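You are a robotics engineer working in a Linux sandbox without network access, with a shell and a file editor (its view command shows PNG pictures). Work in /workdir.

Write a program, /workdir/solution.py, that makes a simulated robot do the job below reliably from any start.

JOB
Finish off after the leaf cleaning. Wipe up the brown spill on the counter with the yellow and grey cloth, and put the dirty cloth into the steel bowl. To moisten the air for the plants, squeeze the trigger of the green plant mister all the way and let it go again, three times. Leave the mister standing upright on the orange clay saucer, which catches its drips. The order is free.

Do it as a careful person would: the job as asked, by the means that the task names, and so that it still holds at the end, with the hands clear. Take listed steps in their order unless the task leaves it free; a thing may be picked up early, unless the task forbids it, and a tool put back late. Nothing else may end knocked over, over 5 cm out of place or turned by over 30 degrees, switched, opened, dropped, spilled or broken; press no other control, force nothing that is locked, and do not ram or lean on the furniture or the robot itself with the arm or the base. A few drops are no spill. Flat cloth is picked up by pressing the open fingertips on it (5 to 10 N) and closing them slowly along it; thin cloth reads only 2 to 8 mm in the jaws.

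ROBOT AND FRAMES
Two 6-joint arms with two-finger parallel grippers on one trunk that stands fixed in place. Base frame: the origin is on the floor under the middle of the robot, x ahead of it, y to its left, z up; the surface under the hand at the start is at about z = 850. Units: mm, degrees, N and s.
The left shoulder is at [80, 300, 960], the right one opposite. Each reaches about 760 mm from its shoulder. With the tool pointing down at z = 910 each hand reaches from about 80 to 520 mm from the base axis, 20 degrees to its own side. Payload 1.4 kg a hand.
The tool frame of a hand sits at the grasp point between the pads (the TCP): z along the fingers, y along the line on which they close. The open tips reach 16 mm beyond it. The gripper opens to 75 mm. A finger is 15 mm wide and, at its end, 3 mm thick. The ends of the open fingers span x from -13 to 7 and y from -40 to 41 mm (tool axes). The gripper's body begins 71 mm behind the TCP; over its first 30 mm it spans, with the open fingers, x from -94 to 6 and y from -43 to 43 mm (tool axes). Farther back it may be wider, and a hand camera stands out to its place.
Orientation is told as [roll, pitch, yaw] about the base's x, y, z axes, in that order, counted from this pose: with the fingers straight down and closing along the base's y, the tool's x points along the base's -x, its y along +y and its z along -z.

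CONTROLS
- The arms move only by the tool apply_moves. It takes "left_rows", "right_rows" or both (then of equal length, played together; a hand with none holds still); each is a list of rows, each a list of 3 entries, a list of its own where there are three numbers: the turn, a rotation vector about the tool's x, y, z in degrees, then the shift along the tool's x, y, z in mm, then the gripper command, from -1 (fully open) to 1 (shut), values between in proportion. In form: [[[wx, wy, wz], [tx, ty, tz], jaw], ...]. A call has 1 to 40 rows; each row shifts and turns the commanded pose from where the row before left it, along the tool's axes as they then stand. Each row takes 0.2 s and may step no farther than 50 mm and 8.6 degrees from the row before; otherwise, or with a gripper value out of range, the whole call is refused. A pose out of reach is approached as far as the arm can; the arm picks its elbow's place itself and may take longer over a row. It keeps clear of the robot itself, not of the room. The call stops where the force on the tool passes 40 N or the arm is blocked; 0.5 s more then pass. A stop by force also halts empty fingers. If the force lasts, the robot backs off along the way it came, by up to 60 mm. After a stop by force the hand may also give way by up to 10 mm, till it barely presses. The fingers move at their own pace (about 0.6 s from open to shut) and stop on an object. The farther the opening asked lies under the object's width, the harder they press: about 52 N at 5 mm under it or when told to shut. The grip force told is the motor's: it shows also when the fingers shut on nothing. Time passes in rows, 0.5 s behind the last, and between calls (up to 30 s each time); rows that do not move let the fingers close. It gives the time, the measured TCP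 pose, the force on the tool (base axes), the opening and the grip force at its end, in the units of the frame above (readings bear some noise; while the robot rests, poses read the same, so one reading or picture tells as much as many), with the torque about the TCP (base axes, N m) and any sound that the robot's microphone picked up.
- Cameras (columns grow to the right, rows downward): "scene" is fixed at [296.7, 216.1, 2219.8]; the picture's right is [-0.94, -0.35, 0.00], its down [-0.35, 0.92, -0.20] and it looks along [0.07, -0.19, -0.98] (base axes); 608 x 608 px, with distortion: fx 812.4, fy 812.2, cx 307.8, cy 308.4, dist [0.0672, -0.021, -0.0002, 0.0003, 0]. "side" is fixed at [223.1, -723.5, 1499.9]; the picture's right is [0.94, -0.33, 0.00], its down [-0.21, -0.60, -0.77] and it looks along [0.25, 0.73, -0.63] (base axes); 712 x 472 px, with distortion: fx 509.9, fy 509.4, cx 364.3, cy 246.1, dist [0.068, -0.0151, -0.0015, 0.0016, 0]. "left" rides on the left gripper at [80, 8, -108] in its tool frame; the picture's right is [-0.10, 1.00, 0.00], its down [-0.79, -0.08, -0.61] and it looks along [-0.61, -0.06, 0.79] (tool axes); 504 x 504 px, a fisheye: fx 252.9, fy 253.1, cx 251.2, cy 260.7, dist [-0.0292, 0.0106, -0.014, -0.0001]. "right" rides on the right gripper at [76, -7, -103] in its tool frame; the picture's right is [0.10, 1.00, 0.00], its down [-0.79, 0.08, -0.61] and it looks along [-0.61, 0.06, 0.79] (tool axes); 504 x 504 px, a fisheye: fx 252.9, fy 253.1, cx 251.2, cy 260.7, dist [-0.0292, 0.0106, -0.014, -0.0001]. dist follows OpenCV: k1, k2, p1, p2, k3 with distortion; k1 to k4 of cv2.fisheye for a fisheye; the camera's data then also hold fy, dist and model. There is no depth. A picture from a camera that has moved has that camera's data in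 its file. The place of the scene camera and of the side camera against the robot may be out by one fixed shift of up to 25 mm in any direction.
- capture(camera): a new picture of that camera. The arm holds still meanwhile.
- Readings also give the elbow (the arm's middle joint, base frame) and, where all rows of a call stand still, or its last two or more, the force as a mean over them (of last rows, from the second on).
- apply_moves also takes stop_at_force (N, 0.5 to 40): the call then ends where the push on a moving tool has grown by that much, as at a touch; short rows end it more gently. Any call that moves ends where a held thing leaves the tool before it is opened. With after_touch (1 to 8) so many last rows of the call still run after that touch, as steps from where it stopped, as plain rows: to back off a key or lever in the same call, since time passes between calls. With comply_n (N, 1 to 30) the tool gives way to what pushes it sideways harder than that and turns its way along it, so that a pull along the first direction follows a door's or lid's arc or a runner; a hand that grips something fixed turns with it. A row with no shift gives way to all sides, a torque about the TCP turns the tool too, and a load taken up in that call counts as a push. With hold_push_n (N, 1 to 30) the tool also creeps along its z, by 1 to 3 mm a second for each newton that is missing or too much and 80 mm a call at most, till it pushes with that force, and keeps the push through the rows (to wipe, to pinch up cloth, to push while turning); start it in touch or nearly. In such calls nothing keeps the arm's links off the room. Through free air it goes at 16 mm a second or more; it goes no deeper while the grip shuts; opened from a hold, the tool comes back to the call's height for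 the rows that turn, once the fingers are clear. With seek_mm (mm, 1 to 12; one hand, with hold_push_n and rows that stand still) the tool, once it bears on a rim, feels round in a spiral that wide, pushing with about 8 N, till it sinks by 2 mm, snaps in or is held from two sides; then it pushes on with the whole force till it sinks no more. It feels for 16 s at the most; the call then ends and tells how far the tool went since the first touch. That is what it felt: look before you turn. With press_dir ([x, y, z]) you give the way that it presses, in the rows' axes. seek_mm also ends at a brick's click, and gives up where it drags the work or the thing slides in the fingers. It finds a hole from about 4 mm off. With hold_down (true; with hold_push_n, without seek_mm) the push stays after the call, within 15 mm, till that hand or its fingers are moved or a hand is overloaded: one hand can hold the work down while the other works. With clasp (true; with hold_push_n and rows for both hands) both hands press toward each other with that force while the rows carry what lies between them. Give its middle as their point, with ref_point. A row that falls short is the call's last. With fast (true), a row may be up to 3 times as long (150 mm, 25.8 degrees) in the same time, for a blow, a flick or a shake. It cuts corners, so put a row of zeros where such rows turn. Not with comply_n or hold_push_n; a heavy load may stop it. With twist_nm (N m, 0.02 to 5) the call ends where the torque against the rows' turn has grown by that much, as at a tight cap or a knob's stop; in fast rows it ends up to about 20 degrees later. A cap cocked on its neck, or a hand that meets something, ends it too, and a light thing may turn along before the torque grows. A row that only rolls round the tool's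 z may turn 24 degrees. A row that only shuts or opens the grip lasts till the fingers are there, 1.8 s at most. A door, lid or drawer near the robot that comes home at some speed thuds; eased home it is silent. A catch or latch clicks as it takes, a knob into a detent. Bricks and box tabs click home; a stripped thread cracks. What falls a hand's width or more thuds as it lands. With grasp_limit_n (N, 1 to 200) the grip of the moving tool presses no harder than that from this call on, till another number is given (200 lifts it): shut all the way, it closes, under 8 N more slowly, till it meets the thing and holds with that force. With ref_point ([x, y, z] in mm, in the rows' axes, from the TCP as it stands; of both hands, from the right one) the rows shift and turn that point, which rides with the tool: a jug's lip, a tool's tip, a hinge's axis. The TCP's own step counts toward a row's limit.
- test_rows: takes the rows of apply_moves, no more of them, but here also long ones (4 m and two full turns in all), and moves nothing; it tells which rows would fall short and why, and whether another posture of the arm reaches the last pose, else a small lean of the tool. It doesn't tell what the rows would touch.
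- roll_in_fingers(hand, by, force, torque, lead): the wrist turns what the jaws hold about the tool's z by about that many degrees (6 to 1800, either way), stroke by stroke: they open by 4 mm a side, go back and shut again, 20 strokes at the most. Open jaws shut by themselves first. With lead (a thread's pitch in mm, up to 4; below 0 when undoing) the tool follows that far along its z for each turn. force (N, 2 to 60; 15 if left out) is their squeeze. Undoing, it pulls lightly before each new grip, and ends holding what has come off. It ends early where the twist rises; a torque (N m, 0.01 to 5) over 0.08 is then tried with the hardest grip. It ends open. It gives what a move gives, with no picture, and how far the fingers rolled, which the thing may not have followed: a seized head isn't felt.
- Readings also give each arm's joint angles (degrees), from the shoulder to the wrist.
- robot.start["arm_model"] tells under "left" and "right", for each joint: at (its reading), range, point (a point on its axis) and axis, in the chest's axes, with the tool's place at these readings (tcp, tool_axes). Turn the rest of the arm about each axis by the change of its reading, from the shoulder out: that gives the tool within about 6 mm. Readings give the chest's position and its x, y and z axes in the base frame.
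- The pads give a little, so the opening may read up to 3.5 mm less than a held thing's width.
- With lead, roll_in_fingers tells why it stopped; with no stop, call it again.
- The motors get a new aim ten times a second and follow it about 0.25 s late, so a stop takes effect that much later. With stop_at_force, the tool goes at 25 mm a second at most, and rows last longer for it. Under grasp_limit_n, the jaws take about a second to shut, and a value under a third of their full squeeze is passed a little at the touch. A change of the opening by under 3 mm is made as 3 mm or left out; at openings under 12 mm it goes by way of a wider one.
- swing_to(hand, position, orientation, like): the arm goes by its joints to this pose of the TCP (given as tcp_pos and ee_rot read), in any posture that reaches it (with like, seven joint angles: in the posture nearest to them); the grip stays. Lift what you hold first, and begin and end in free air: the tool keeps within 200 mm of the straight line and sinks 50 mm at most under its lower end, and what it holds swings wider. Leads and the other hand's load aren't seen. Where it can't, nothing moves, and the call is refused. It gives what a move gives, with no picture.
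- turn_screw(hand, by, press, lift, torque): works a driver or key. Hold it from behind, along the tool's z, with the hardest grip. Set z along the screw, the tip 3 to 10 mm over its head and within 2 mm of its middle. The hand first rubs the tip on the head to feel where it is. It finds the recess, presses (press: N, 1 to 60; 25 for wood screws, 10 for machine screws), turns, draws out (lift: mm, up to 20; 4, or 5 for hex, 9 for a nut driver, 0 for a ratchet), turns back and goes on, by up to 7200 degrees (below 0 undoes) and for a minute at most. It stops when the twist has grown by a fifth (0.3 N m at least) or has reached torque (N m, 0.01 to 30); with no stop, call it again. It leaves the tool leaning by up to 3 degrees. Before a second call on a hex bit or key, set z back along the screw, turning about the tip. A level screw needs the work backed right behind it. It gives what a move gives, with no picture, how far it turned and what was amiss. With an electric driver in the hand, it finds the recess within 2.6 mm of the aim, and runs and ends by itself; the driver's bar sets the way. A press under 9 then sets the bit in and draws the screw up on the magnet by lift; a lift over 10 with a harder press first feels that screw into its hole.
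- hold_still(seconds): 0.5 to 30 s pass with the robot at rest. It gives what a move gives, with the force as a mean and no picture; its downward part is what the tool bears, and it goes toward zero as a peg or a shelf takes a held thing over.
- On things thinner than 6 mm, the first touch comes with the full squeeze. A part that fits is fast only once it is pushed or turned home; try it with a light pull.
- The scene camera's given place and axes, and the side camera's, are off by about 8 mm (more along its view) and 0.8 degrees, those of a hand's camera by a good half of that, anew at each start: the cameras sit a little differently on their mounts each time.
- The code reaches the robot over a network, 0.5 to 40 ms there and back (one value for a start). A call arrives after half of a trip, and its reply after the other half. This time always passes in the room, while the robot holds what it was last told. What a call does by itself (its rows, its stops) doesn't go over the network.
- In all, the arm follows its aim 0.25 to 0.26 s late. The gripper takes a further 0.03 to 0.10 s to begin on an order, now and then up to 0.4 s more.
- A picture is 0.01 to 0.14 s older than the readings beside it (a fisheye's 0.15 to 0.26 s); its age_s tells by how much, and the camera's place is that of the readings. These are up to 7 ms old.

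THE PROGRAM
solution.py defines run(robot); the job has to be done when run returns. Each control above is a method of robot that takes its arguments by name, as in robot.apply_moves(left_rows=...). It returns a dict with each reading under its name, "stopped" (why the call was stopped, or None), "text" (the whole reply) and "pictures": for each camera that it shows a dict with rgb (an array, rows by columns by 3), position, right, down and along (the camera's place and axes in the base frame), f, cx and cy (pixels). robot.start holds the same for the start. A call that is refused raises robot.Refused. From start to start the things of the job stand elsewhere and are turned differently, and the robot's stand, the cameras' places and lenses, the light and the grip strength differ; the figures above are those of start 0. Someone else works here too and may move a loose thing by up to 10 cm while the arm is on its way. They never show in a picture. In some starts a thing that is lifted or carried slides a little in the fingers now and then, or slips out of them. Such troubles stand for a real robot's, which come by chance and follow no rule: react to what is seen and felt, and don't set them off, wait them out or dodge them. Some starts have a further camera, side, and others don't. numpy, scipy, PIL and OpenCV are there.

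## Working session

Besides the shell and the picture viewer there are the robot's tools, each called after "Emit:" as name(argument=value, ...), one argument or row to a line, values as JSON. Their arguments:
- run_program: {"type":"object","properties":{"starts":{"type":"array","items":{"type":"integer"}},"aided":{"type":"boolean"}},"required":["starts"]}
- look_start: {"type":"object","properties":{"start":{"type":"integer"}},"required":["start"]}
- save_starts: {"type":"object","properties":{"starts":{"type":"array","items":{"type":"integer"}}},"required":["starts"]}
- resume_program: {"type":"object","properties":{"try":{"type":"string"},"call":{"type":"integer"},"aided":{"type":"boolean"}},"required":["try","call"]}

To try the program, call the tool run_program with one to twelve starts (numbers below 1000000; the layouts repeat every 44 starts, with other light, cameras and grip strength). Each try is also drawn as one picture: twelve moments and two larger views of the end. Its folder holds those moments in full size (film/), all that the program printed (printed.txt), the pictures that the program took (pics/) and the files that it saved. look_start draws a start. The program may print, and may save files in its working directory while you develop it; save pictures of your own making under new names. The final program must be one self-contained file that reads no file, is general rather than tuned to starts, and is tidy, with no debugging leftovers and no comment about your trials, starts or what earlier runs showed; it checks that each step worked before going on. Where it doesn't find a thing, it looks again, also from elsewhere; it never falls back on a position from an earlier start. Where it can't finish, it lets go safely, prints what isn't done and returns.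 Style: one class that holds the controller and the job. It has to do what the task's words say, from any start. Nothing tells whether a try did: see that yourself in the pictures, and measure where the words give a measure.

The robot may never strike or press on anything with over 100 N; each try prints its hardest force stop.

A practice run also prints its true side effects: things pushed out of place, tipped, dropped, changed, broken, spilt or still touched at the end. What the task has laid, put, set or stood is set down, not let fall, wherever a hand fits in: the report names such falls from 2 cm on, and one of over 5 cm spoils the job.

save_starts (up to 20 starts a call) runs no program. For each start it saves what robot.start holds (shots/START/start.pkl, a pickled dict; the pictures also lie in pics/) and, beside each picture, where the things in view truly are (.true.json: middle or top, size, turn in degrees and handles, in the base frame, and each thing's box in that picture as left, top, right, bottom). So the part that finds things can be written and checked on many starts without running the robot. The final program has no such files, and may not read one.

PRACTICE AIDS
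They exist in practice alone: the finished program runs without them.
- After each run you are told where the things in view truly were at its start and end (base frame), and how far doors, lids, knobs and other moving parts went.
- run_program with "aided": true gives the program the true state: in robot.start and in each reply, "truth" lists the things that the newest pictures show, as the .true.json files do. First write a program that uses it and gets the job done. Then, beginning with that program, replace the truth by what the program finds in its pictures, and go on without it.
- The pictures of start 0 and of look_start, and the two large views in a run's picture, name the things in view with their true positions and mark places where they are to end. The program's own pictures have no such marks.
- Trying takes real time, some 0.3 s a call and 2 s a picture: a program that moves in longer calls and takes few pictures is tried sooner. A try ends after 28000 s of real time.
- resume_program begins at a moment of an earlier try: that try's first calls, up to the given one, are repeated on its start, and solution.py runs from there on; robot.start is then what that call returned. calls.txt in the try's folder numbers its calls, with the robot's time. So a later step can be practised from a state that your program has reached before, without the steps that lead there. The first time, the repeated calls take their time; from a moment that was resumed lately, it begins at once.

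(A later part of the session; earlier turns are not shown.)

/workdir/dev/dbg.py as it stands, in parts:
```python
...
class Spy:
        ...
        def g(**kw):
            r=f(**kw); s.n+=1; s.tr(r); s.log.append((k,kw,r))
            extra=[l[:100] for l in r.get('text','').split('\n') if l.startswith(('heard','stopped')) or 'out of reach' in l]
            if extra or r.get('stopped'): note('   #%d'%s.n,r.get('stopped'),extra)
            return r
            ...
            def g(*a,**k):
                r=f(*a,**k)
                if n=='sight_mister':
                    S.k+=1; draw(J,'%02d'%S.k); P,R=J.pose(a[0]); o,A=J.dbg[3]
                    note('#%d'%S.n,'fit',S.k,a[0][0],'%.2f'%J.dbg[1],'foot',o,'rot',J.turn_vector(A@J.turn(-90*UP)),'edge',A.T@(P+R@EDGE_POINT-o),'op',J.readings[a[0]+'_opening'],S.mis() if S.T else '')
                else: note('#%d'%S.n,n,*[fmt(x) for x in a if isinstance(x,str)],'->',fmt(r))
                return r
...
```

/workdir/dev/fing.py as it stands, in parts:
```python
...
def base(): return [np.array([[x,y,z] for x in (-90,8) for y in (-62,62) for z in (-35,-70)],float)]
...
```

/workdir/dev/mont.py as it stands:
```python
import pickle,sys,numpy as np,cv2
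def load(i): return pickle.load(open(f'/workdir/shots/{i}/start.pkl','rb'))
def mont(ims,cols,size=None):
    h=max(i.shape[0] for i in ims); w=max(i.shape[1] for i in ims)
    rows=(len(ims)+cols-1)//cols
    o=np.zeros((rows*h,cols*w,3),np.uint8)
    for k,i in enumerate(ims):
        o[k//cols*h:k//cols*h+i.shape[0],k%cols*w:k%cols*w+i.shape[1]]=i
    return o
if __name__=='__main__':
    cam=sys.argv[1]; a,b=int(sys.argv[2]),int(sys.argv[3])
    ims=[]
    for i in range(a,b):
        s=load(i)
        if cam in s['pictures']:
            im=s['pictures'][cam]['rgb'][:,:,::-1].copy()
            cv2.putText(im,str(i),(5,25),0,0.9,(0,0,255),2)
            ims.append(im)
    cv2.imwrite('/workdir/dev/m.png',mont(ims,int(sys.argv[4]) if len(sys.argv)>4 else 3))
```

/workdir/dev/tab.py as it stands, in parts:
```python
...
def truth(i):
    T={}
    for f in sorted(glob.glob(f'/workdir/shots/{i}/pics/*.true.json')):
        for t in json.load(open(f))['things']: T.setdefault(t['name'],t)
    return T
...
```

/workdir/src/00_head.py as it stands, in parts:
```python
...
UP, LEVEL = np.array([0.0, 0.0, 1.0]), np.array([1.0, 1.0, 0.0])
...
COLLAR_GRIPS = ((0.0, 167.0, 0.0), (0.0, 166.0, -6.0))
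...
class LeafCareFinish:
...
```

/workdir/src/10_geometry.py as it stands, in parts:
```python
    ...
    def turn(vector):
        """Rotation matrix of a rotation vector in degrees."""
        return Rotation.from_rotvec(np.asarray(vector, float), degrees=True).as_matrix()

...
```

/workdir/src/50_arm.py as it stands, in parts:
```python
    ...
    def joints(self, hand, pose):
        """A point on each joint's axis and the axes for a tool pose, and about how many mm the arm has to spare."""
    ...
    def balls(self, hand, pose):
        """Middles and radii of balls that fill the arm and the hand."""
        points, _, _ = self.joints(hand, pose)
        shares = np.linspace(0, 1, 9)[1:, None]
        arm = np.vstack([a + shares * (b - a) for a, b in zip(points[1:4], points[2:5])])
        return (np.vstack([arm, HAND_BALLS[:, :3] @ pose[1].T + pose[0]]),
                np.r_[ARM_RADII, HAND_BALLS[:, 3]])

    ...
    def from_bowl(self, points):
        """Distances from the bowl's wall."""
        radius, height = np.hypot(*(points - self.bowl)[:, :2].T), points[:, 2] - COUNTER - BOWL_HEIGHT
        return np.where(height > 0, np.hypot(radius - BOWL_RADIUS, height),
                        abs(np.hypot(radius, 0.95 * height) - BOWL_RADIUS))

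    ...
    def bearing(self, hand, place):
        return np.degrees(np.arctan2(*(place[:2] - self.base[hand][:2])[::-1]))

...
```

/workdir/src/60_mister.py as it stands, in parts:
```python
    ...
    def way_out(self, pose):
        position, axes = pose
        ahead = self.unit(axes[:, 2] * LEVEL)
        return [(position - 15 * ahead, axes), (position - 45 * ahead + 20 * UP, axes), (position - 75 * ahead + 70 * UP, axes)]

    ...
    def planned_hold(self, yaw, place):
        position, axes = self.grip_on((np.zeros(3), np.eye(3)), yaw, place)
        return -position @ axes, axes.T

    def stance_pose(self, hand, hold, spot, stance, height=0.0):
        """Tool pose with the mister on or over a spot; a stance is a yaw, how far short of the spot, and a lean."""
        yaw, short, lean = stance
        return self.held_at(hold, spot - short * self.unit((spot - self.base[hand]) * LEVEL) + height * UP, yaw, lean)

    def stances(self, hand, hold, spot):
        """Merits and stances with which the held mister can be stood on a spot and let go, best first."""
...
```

View /workdir/runs/016_start35/film.png

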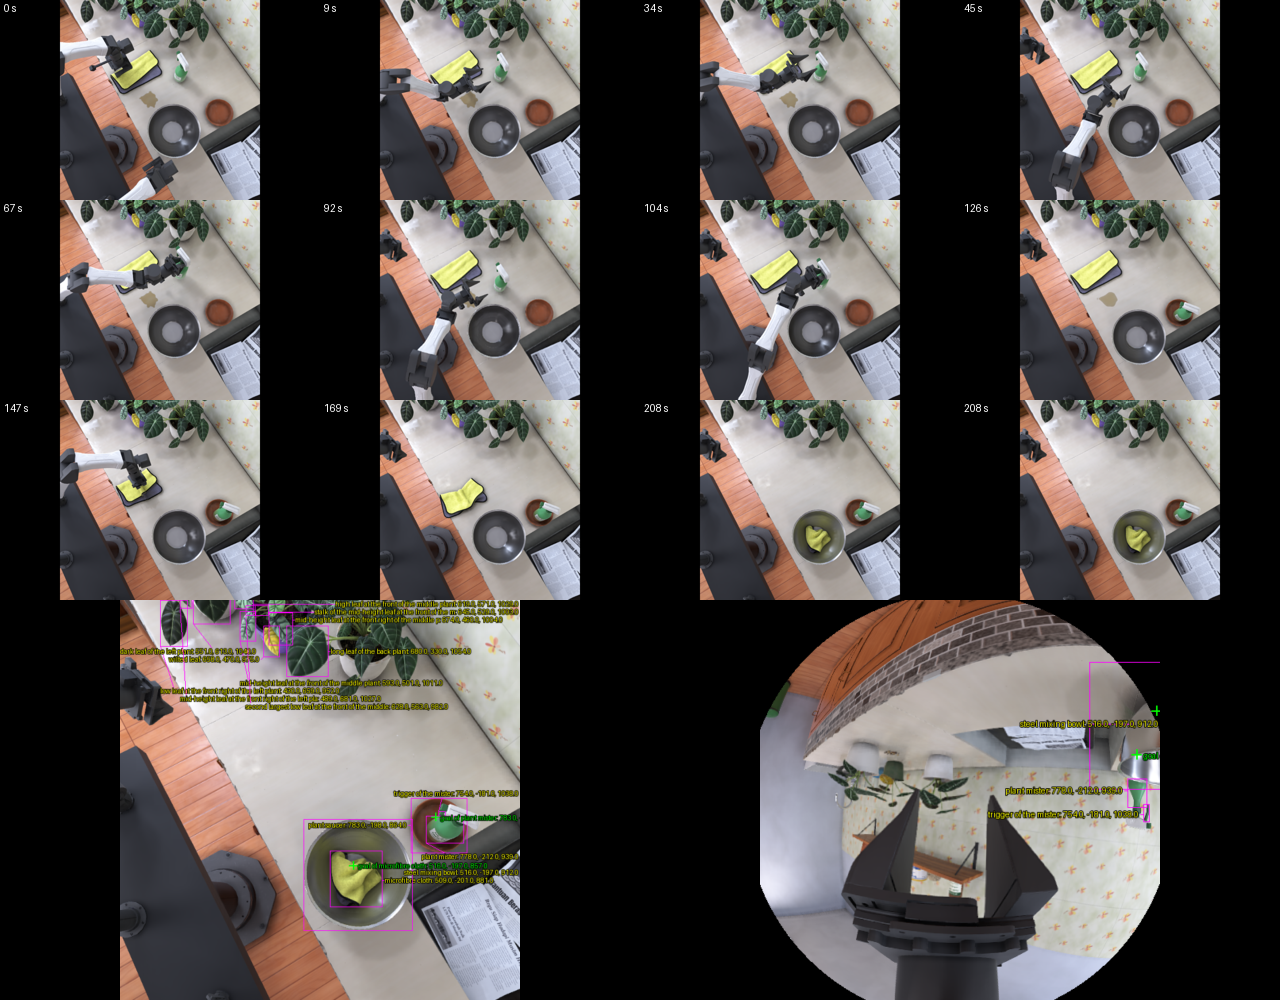

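```bash
cd /workdir && python dev/lg.py 016_start35 84 103; cat dev/core.py; python - <<'E'
import pickle
s=pickle.load(open('/workdir/shots/35/start.pkl','rb'))
print(s['arm_model']['right'])
E
ls runs/016_start35 runs/016_start35/film runs/016_start35/pics | head -120
```

```text
84 capture {'camera': 'right'} ([679.0, 40.0, 931.0], 0)
85 r 5 sum [-53.5   4.3  -2.8] pos [692.6, 36.6, 991.0] [12.0, -82.9, -10.6] F [4.7, 3.8, -2.2] op 28.3 elb [267.1, -155.0, 1085.0]
86 r 4 sum [-40.2   2.8  -2.9] pos [693.8, 37.4, 1024.7] [6.8, -82.3, -5.3] F [-7.5, -6.2, -6.3] op 28.3 elb [268.9, -153.0, 1079.1]
87 r 2 sum [-18.4  -0.5  -4. ] pos [692.9, 37.0, 1038.4] [9.8, -82.7, -8.4] F [-0.5, -0.3, -7.1] op 28.3 elb [268.9, -154.1, 1080.8]
88 r 1 sum [ 5.8 -0.   0.8] pos [693.1, 36.5, 1039.7] [12.6, -83.1, -11.2] F [9.7, 7.1, -1.9] op 28.3 elb [267.9, -154.1, 1081.9]
89 capture {'camera': 'right'} ([680.0, 41.0, 979.0], 0)
90 capture {'camera': 'scene'} ([680.0, 41.0, 979.0], 0)
91 r 15 sum [   2.3 -210.1   12.6] pos [766.0, -170.5, 1041.8] [82.1, -88.1, -45.3] F [-3.1, 0.6, -3.1] op 28.3 elb [308.0, -288.1, 1092.1]
92 r 5 sum [  0.2 -40.9 -28.7] pos [768.2, -220.9, 1040.0] [90.1, -88.0, -53.1] F [-9.6, 0.3, -3.8] op 28.3 elb [309.9, -310.0, 1089.0]
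93 r 1 sum [ 2.8 -1.7  0.9] pos [770.1, -220.7, 1037.8] [84.1, -88.1, -46.7] F [-9.6, 0.7, -3.6] op 28.3 elb [313.0, -310.1, 1084.1]
94 r 1 sum [ 1.3 -2.6  0.8] pos [771.8, -222.7, 1040.7] [123.5, -88.5, -86.4] F [-15.7, 0.8, -3.1] op 28.3 elb [313.0, -310.9, 1083.1]
95 capture {'camera': 'right'} ([770.0, -216.0, 983.0], 8)
96 capture {'camera': 'scene'} ([770.0, -216.0, 983.0], 8)
97 r 5 sum [38.2  3.8 -0.1] pos [772.9, -220.9, 1007.5] [99.7, -88.4, -62.3] F [4.8, -0.2, -0.4] op 28.3 elb [316.9, -310.0, 1075.9]
98 r 7 sum [42.6  2.8 -3.5] pos [772.3, -220.1, 998.6] [76.5, -88.0, -39.3] F [7.3, -0.4, 2.0] op 28.3 elb [316.9, -310.0, 1075.9]
99 r 2 sum [-8.9  2.7  0.4] pos [772.5, -219.6, 998.8] [75.5, -87.9, -38.2] F [0.9, -1.3, -0.3] op 28.3 elb [317.1, -310.1, 1075.1]
100 r 1 sum [0. 0. 0.] pos [772.5, -219.8, 998.5] [75.2, -87.8, -37.9] F [-0.9, 0.0, -0.5] op 28.3 elb [317.1, -310.1, 1075.1]
101 r 6 sum [0. 0. 0.] pos [772.6, -219.9, 998.6] [75.2, -87.8, -37.8] F [-5.6, -0.5, -0.8] op 46.3 elb [318.2, -310.0, 1075.0]
102 r 9 sum [-70.    3.3 -77.7] pos [714.0, -263.5, 1065.3] [72.6, -87.8, -35.1] F [8.6, 0.4, -1.0] op 46.3 elb [262.1, -325.0, 1149.0]
103 r 20 sum [ 181.  -146.4 -393.1] pos [260.6, -466.9, 1072.7] [0.4, -50.3, -40.2] F [1.5, 0.3, -0.2] op 46.3 elb [-42.0, -214.0, 1175.0]
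import sys,glob; sys.path.insert(0,'/workdir/dev')
from mont import *; from tab import truth
exec(''.join(open(f).read() for f in sorted(glob.glob('/workdir/src/*.py'))))
note=print
np.set_printoptions(precision=1,suppress=True,linewidth=200)
def overlay(J,pic,parts,pose,others=(),S=2,im=None,col=(0,0,255)):
    if im is None: im=cv2.resize(pic['rgb'][:,:,::-1],None,fx=S,fy=S,interpolation=cv2.INTER_CUBIC)
    o,A=pose; pts,_=J.silhouette((pic['position']-o)@A,parts,[(p-o)@A for p in others],2.0)
    for u in J.project(pic,pts@A.T+o): cv2.circle(im,tuple(((u+.5)*S*8-4).astype(int)),5,col,-1,cv2.LINE_AA,3)
    return im
import json
def rpic(run,name):
    f=glob.glob('/workdir/runs/%s*/pics/%s.png'%(run,name))[0]
    p=json.load(open(f[:-4]+'.json')); p['rgb']=cv2.imread(f)[:,:,::-1].copy(); p['position']=np.array(p['position']); return p
{'at': [0.28, 7.99, 0.0, 118.48, 54.15, 89.62, -0.22], 'range': [[-148.0, 173.0], [-88.0, 118.0], [0.0, 0.0], [2.0, 175.0], [-88.0, 88.0], [2.0, 178.0], [-118.0, 118.0]], 'point': [[60.0, -300.0, -40.9], [80.0, -299.9, 0.0], [80.0, -299.9, 0.0], [116.7, -299.7, 261.4], [349.4, -298.5, 164.1], [388.1, -298.4, 89.6], [348.2, -298.3, 54.8]], 'axis': [[0.0, 0.0, 1.0], [-0.0049, 1.0, 0.0], [0.0, 0.0, 0.0], [-0.0049, 1.0, 0.0], [-0.0049, 1.0, 0.0], [-0.9999, -0.0049, 0.0108], [-0.0108, 0.0066, -0.9999]], 'slides': [False, False, False, False, False, False, False], 'tcp': [302.8, -297.9, -75.7], 'tool_axes': [[-0.9999, -0.0088, 0.0108], [-0.0087, 0.9999, 0.0067], [-0.0108, 0.0066, -0.9999]]}
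runs/016_start35:
calls.txt
film
film.png
fit_01.png
fit_02.png
fit_03.png
fit_04.png
fit_05.png
fit_06.png
fit_07.png
fit_08.png
fit_09.png
fit_10.png
fit_11.png
fit_12.png
fit_13.png
fit_14.png
fit_15.png
fit_16.png
fit_17.png
fit_18.png
fit_19.png
fit_20.png
fit_21.png
fit_22.png
fit_23.png
fit_24.png
log.pkl
notes.txt
pics
printed.txt
solution.py

runs/016_start35/film:
00_0s.png
01_9s.png
02_34s.png
03_45s.png
04_67s.png
05_92s.png
06_104s.png
07_126s.png
08_147s.png
09_169s.png
10_208s.png
11_208s.png

runs/016_start35/pics:
000_left.json
000_left.png
000_right.json
000_right.png
000_scene.json
000_scene.png
000_side.json
000_side.png
001_scene.json
001_scene.png
002_scene.json
002_scene.png
007_scene.json
007_scene.png
008_left.json
008_left.png
010_left.json
010_left.png
012_left.json
012_left.png
019_left.json
019_left.png
023_left.json
023_left.png
026_left.json
026_left.png
029_left.json
029_left.png
033_left.json
033_left.png
037_left.json
037_left.png
039_scene.json
039_scene.png
040_scene.json
040_scene.png
044_scene.json
044_scene.png
045_right.json
045_right.png
046_scene.json
046_scene.png
047_scene.json
047_scene.png
051_scene.json
051_scene.png
052_left.json
052_left.png
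054_left.json
054_left.png
056_left.json
056_left.png
059_left.json
059_left.png
062_left.json
062_left.png
065_left.json
065_left.png
066_scene.json
066_scene.png
068_left.json
068_left.png
069_scene.json
069_scene.png
080_scene.json
080_scene.png
081_scene.json
081_scene.png
084_scene.json
084_scene.png
085_right.json
```

```bash
cd /workdir && cat > dev/why.py <<'E'
exec(open('/workdir/dev/core.py').read())
class R: pass
note=lambda *a:None
def why(J,h,pose):
    pts,rad=J.balls(h,pose); g=J.from_bowl(pts)-rad; i=g.argmin()
    return 'spare %.0f bowl %.0f ball %d'%(J.joints(h,pose)[2],g[i],i)
for i in map(int,sys.argv[1:]):
    s=load(i); r=R(); r.start=s; J=LeafCareFinish(r); T=truth(i)
    c=lambda n:np.r_[T[n]['centre'][:2],850.]
    J.bowl,J.saucer,J.mister=c('steel mixing bowl'),c('plant saucer'),(c('plant mister'),J.turn(90*UP))
    b=J.base[RIGHT]
    print(i,'saucer r %.0f b %.0f'%(np.linalg.norm((J.saucer-b)[:2]),J.bearing(RIGHT,J.saucer)),'bowl r %.0f b %.0f'%(np.linalg.norm((J.bowl-b)[:2]),J.bearing(RIGHT,J.bowl)),'gap %.0f'%np.linalg.norm(J.bowl-J.saucer),'mister',J.mister[0][:2])
    for pl in COLLAR_GRIPS:
        hold=J.planned_hold(-90,pl); spot=J.saucer+8*UP
        m,st=J.stances(RIGHT,hold,spot)[0]
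        over,down=(J.stance_pose(RIGHT,hold,spot,st,h) for h in (37,0))
        print('   ',pl[2],'%.0f'%m,np.round(st),'| over',why(J,RIGHT,over),'| down',why(J,RIGHT,down),'| out',[why(J,RIGHT,p) for p in J.way_out(down)])
E
python dev/why.py 41 33 34 35 36 37 38 42 20 9 18 24 27 40
```

```text
41 saucer r 776 b 9 bowl r 479 b 13 gap 301 mister [710.  40.]
    0.0 -10 [29. 12.  6.] | over spare 5 bowl 43 ball 24 | down spare 11 bowl 16 ball 18 | out ['spare 25 bowl 17 ball 19', 'spare 48 bowl 15 ball 24', 'spare 61 bowl 0 ball 24']
    -6.0 -13 [29. 12.  6.] | over spare -2 bowl 26 ball 7 | down spare 6 bowl 37 ball 20 | out ['spare 19 bowl 29 ball 24', 'spare 41 bowl 8 ball 24', 'spare 52 bowl 4 ball 24']
33 saucer r 763 b 7 bowl r 489 b 12 gap 279 mister [660.  40.]
    0.0 -2 [37. 12.  6.] | over spare 1 bowl 38 ball 11 | down spare 7 bowl 9 ball 15 | out ['spare 18 bowl 9 ball 15', 'spare 38 bowl 25 ball 24', 'spare 48 bowl 18 ball 24']
    -6.0 1 [37. 14.  9.] | over spare 6 bowl 32 ball 24 | down spare 14 bowl 22 ball 15 | out ['spare 25 bowl 22 ball 15', 'spare 43 bowl 20 ball 24', 'spare 51 bowl 18 ball 24']
34 saucer r 768 b 19 bowl r 460 b 16 gap 309 mister [660.  90.]
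    0.0 -5 [-1. 10.  3.] | over spare 0 bowl 10 ball 7 | down spare 7 bowl 23 ball 7 | out ['spare 21 bowl 27 ball 20', 'spare 43 bowl 17 ball 24', 'spare 55 bowl 1 ball 24']
    -6.0 1 [-11.  14.   9.] | over spare 2 bowl 23 ball 7 | down spare 9 bowl 23 ball 15 | out ['spare 20 bowl 23 ball 15', 'spare 39 bowl 27 ball 24', 'spare 47 bowl 18 ball 24']
35 saucer r 730 b 8 bowl r 472 b 17 gap 275 mister [710.  90.]
    0.0 23 [38.  7.  0.] | over spare 8 bowl 55 ball 24 | down spare 16 bowl 37 ball 15 | out ['spare 28 bowl 38 ball 15', 'spare 46 bowl 44 ball 24', 'spare 53 bowl 43 ball 24']
    -6.0 28 [38. 10.  3.] | over spare 13 bowl 48 ball 24 | down spare 22 bowl 50 ball 15 | out ['spare 33 bowl 47 ball 24', 'spare 50 bowl 40 ball 24', 'spare 55 bowl 44 ball 24']
36 saucer r 758 b 15 bowl r 472 b 18 gap 288 mister [660.  90.]
    0.0 -0 [45. 12.  6.] | over spare 6 bowl 42 ball 24 | down spare 12 bowl 11 ball 15 | out ['spare 24 bowl 10 ball 15', 'spare 43 bowl 23 ball 24', 'spare 53 bowl 12 ball 24']
    -6.0 -1 [45. 12.  6.] | over spare -0 bowl 23 ball 7 | down spare 8 bowl 36 ball 15 | out ['spare 19 bowl 33 ball 24', 'spare 37 bowl 17 ball 24', 'spare 44 bowl 15 ball 24']
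37 saucer r 719 b 4 bowl r 455 b 5 gap 265 mister [660. -10.]
    0.0 11 [44. 10.  3.] | over spare 11 bowl 35 ball 24 | down spare 18 bowl 21 ball 15 | out ['spare 27 bowl 20 ball 15', 'spare 41 bowl 23 ball 24', 'spare 45 bowl 21 ball 24']
    -6.0 7 [44. 10.  3.] | over spare 2 bowl 31 ball 24 | down spare 11 bowl 35 ball 24 | out ['spare 20 bowl 30 ball 24', 'spare 33 bowl 20 ball 24', 'spare 33 bowl 26 ball 24']
38 saucer r 768 b 4 bowl r 486 b -2 gap 290 mister [660. -60.]
    0.0 -2 [-16.  10.   3.] | over spare 0 bowl 38 ball 7 | down spare 8 bowl 24 ball 15 | out ['spare 21 bowl 24 ball 15', 'spare 43 bowl 17 ball 24', 'spare 56 bowl 6 ball 24']
    -6.0 1 [-26.  14.   9.] | over spare 2 bowl 46 ball 24 | down spare 9 bowl 23 ball 15 | out ['spare 20 bowl 24 ball 15', 'spare 39 bowl 34 ball 24', 'spare 47 bowl 32 ball 24']
42 saucer r 747 b 11 bowl r 470 b 17 gap 285 mister [710.  90.]
    0.0 14 [41. 10.  3.] | over spare 5 bowl 53 ball 7 | down spare 13 bowl 22 ball 15 | out ['spare 24 bowl 22 ball 15', 'spare 43 bowl 38 ball 24', 'spare 51 bowl 33 ball 24']
    -6.0 19 [41. 12.  6.] | over spare 10 bowl 45 ball 24 | down spare 18 bowl 36 ball 15 | out ['spare 29 bowl 36 ball 15', 'spare 47 bowl 33 ball 24', 'spare 54 bowl 33 ball 24']
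20 saucer r 713 b 3 bowl r 462 b 4 gap 251 mister [660. -10.]
    0.0 10 [43.  7.  0.] | over spare 5 bowl 28 ball 24 | down spare 13 bowl 33 ball 24 | out ['spare 23 bowl 28 ball 24', 'spare 36 bowl 18 ball 24', 'spare 39 bowl 19 ball 24']
    -6.0 4 [43. 10.  3.] | over spare 8 bowl 20 ball 24 | down spare 17 bowl 25 ball 24 | out ['spare 27 bowl 21 ball 24', 'spare 39 bowl 13 ball 24', 'spare 39 bowl 22 ball 24']
9 saucer r 769 b 15 bowl r 405 b 15 gap 364 mister [660.  40.]
    0.0 13 [ 5. 10.  3.] | over spare 10 bowl 22 ball 7 | down spare 17 bowl 19 ball 7 | out ['spare 31 bowl 26 ball 18', 'spare 56 bowl 47 ball 21', 'spare 70 bowl 23 ball 24']
    -6.0 11 [-5. 14.  9.] | over spare 19 bowl 43 ball 7 | down spare 26 bowl 25 ball 15 | out ['spare 39 bowl 26 ball 18', 'spare 61 bowl 45 ball 24', 'spare 73 bowl 23 ball 24']
18 saucer r 778 b 8 bowl r 417 b 1 gap 368 mister [660. -60.]
    0.0 6 [18. 12.  6.] | over spare 14 bowl 29 ball 7 | down spare 20 bowl 16 ball 18 | out ['spare 35 bowl 17 ball 19', 'spare 60 bowl 40 ball 22', 'spare 76 bowl 16 ball 24']
    -6.0 15 [-2. 12.  6.] | over spare 7 bowl 27 ball 7 | down spare 15 bowl 28 ball 7 | out ['spare 29 bowl 36 ball 15', 'spare 53 bowl 51 ball 24', 'spare 66 bowl 31 ball 24']
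24 saucer r 744 b 10 bowl r 424 b 12 gap 320 mister [660.  40.]
    0.0 15 [30.  2.  0.] | over spare 5 bowl 19 ball 7 | down spare 13 bowl 23 ball 7 | out ['spare 26 bowl 35 ball 19', 'spare 48 bowl 35 ball 24', 'spare 59 bowl 17 ball 24']
    -6.0 16 [40. 12.  6.] | over spare 13 bowl 45 ball 7 | down spare 21 bowl 36 ball 15 | out ['spare 32 bowl 36 ball 15', 'spare 50 bowl 36 ball 24', 'spare 56 bowl 27 ball 24']
27 saucer r 774 b 8 bowl r 412 b 5 gap 363 mister [660. -10.]
    0.0 11 [ 8. 10.  3.] | over spare 8 bowl 19 ball 7 | down spare 15 bowl 17 ball 7 | out ['spare 30 bowl 26 ball 19', 'spare 56 bowl 46 ball 24', 'spare 71 bowl 18 ball 24']
    -6.0 11 [-12.  14.   9.] | over spare 14 bowl 36 ball 7 | down spare 21 bowl 23 ball 15 | out ['spare 34 bowl 24 ball 15', 'spare 56 bowl 46 ball 15', 'spare 68 bowl 31 ball 24']
40 saucer r 749 b 12 bowl r 419 b 13 gap 331 mister [660.  40.]
    0.0 11 [32.  7.  0.] | over spare 4 bowl 15 ball 7 | down spare 12 bowl 19 ball 7 | out ['spare 26 bowl 35 ball 18', 'spare 48 bowl 39 ball 24', 'spare 58 bowl 21 ball 24']
    -6.0 14 [42. 12.  6.] | over spare 7 bowl 28 ball 7 | down spare 15 bowl 29 ball 7 | out ['spare 27 bowl 35 ball 15', 'spare 45 bowl 44 ball 24', 'spare 51 bowl 34 ball 24']
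```

```bash
cd /workdir && python - <<'E'
import cv2,glob
ims=[]
for f,box in (('runs/016_start35/film/05_92s.png',(0,200,420,608)),('runs/016_start35/film/06_104s.png',(0,130,420,538)),('runs/016_start35/film/00_0s.png',(0,30,420,438))):
    im=cv2.imread(f); ims.append(cv2.resize(im[box[1]:box[3],box[0]:box[2]],None,fx=1.5,fy=1.5,interpolation=cv2.INTER_CUBIC))
import numpy as np
cv2.imwrite('dev/m.png',np.hstack(ims))
E
ls runs/016_start35/pics | grep side
```

```text
000_side.json
000_side.pngTraceback (most recent call last):
  File "<stdin>", line 6, in <module>
    return _nx.concatenate(arrs, 1, dtype=dtype, casting=casting)
           ~~~~~~~~~~~~~~~^^^^^^^^^^^^^^^^^^^^^^^^^^^^^^^^^^^^^^^
ValueError: all the input array dimensions except for the concatenation axis must match exactly, but along dimension 0, the array at index 0 has size 300 and the array at index 1 has size 405
```

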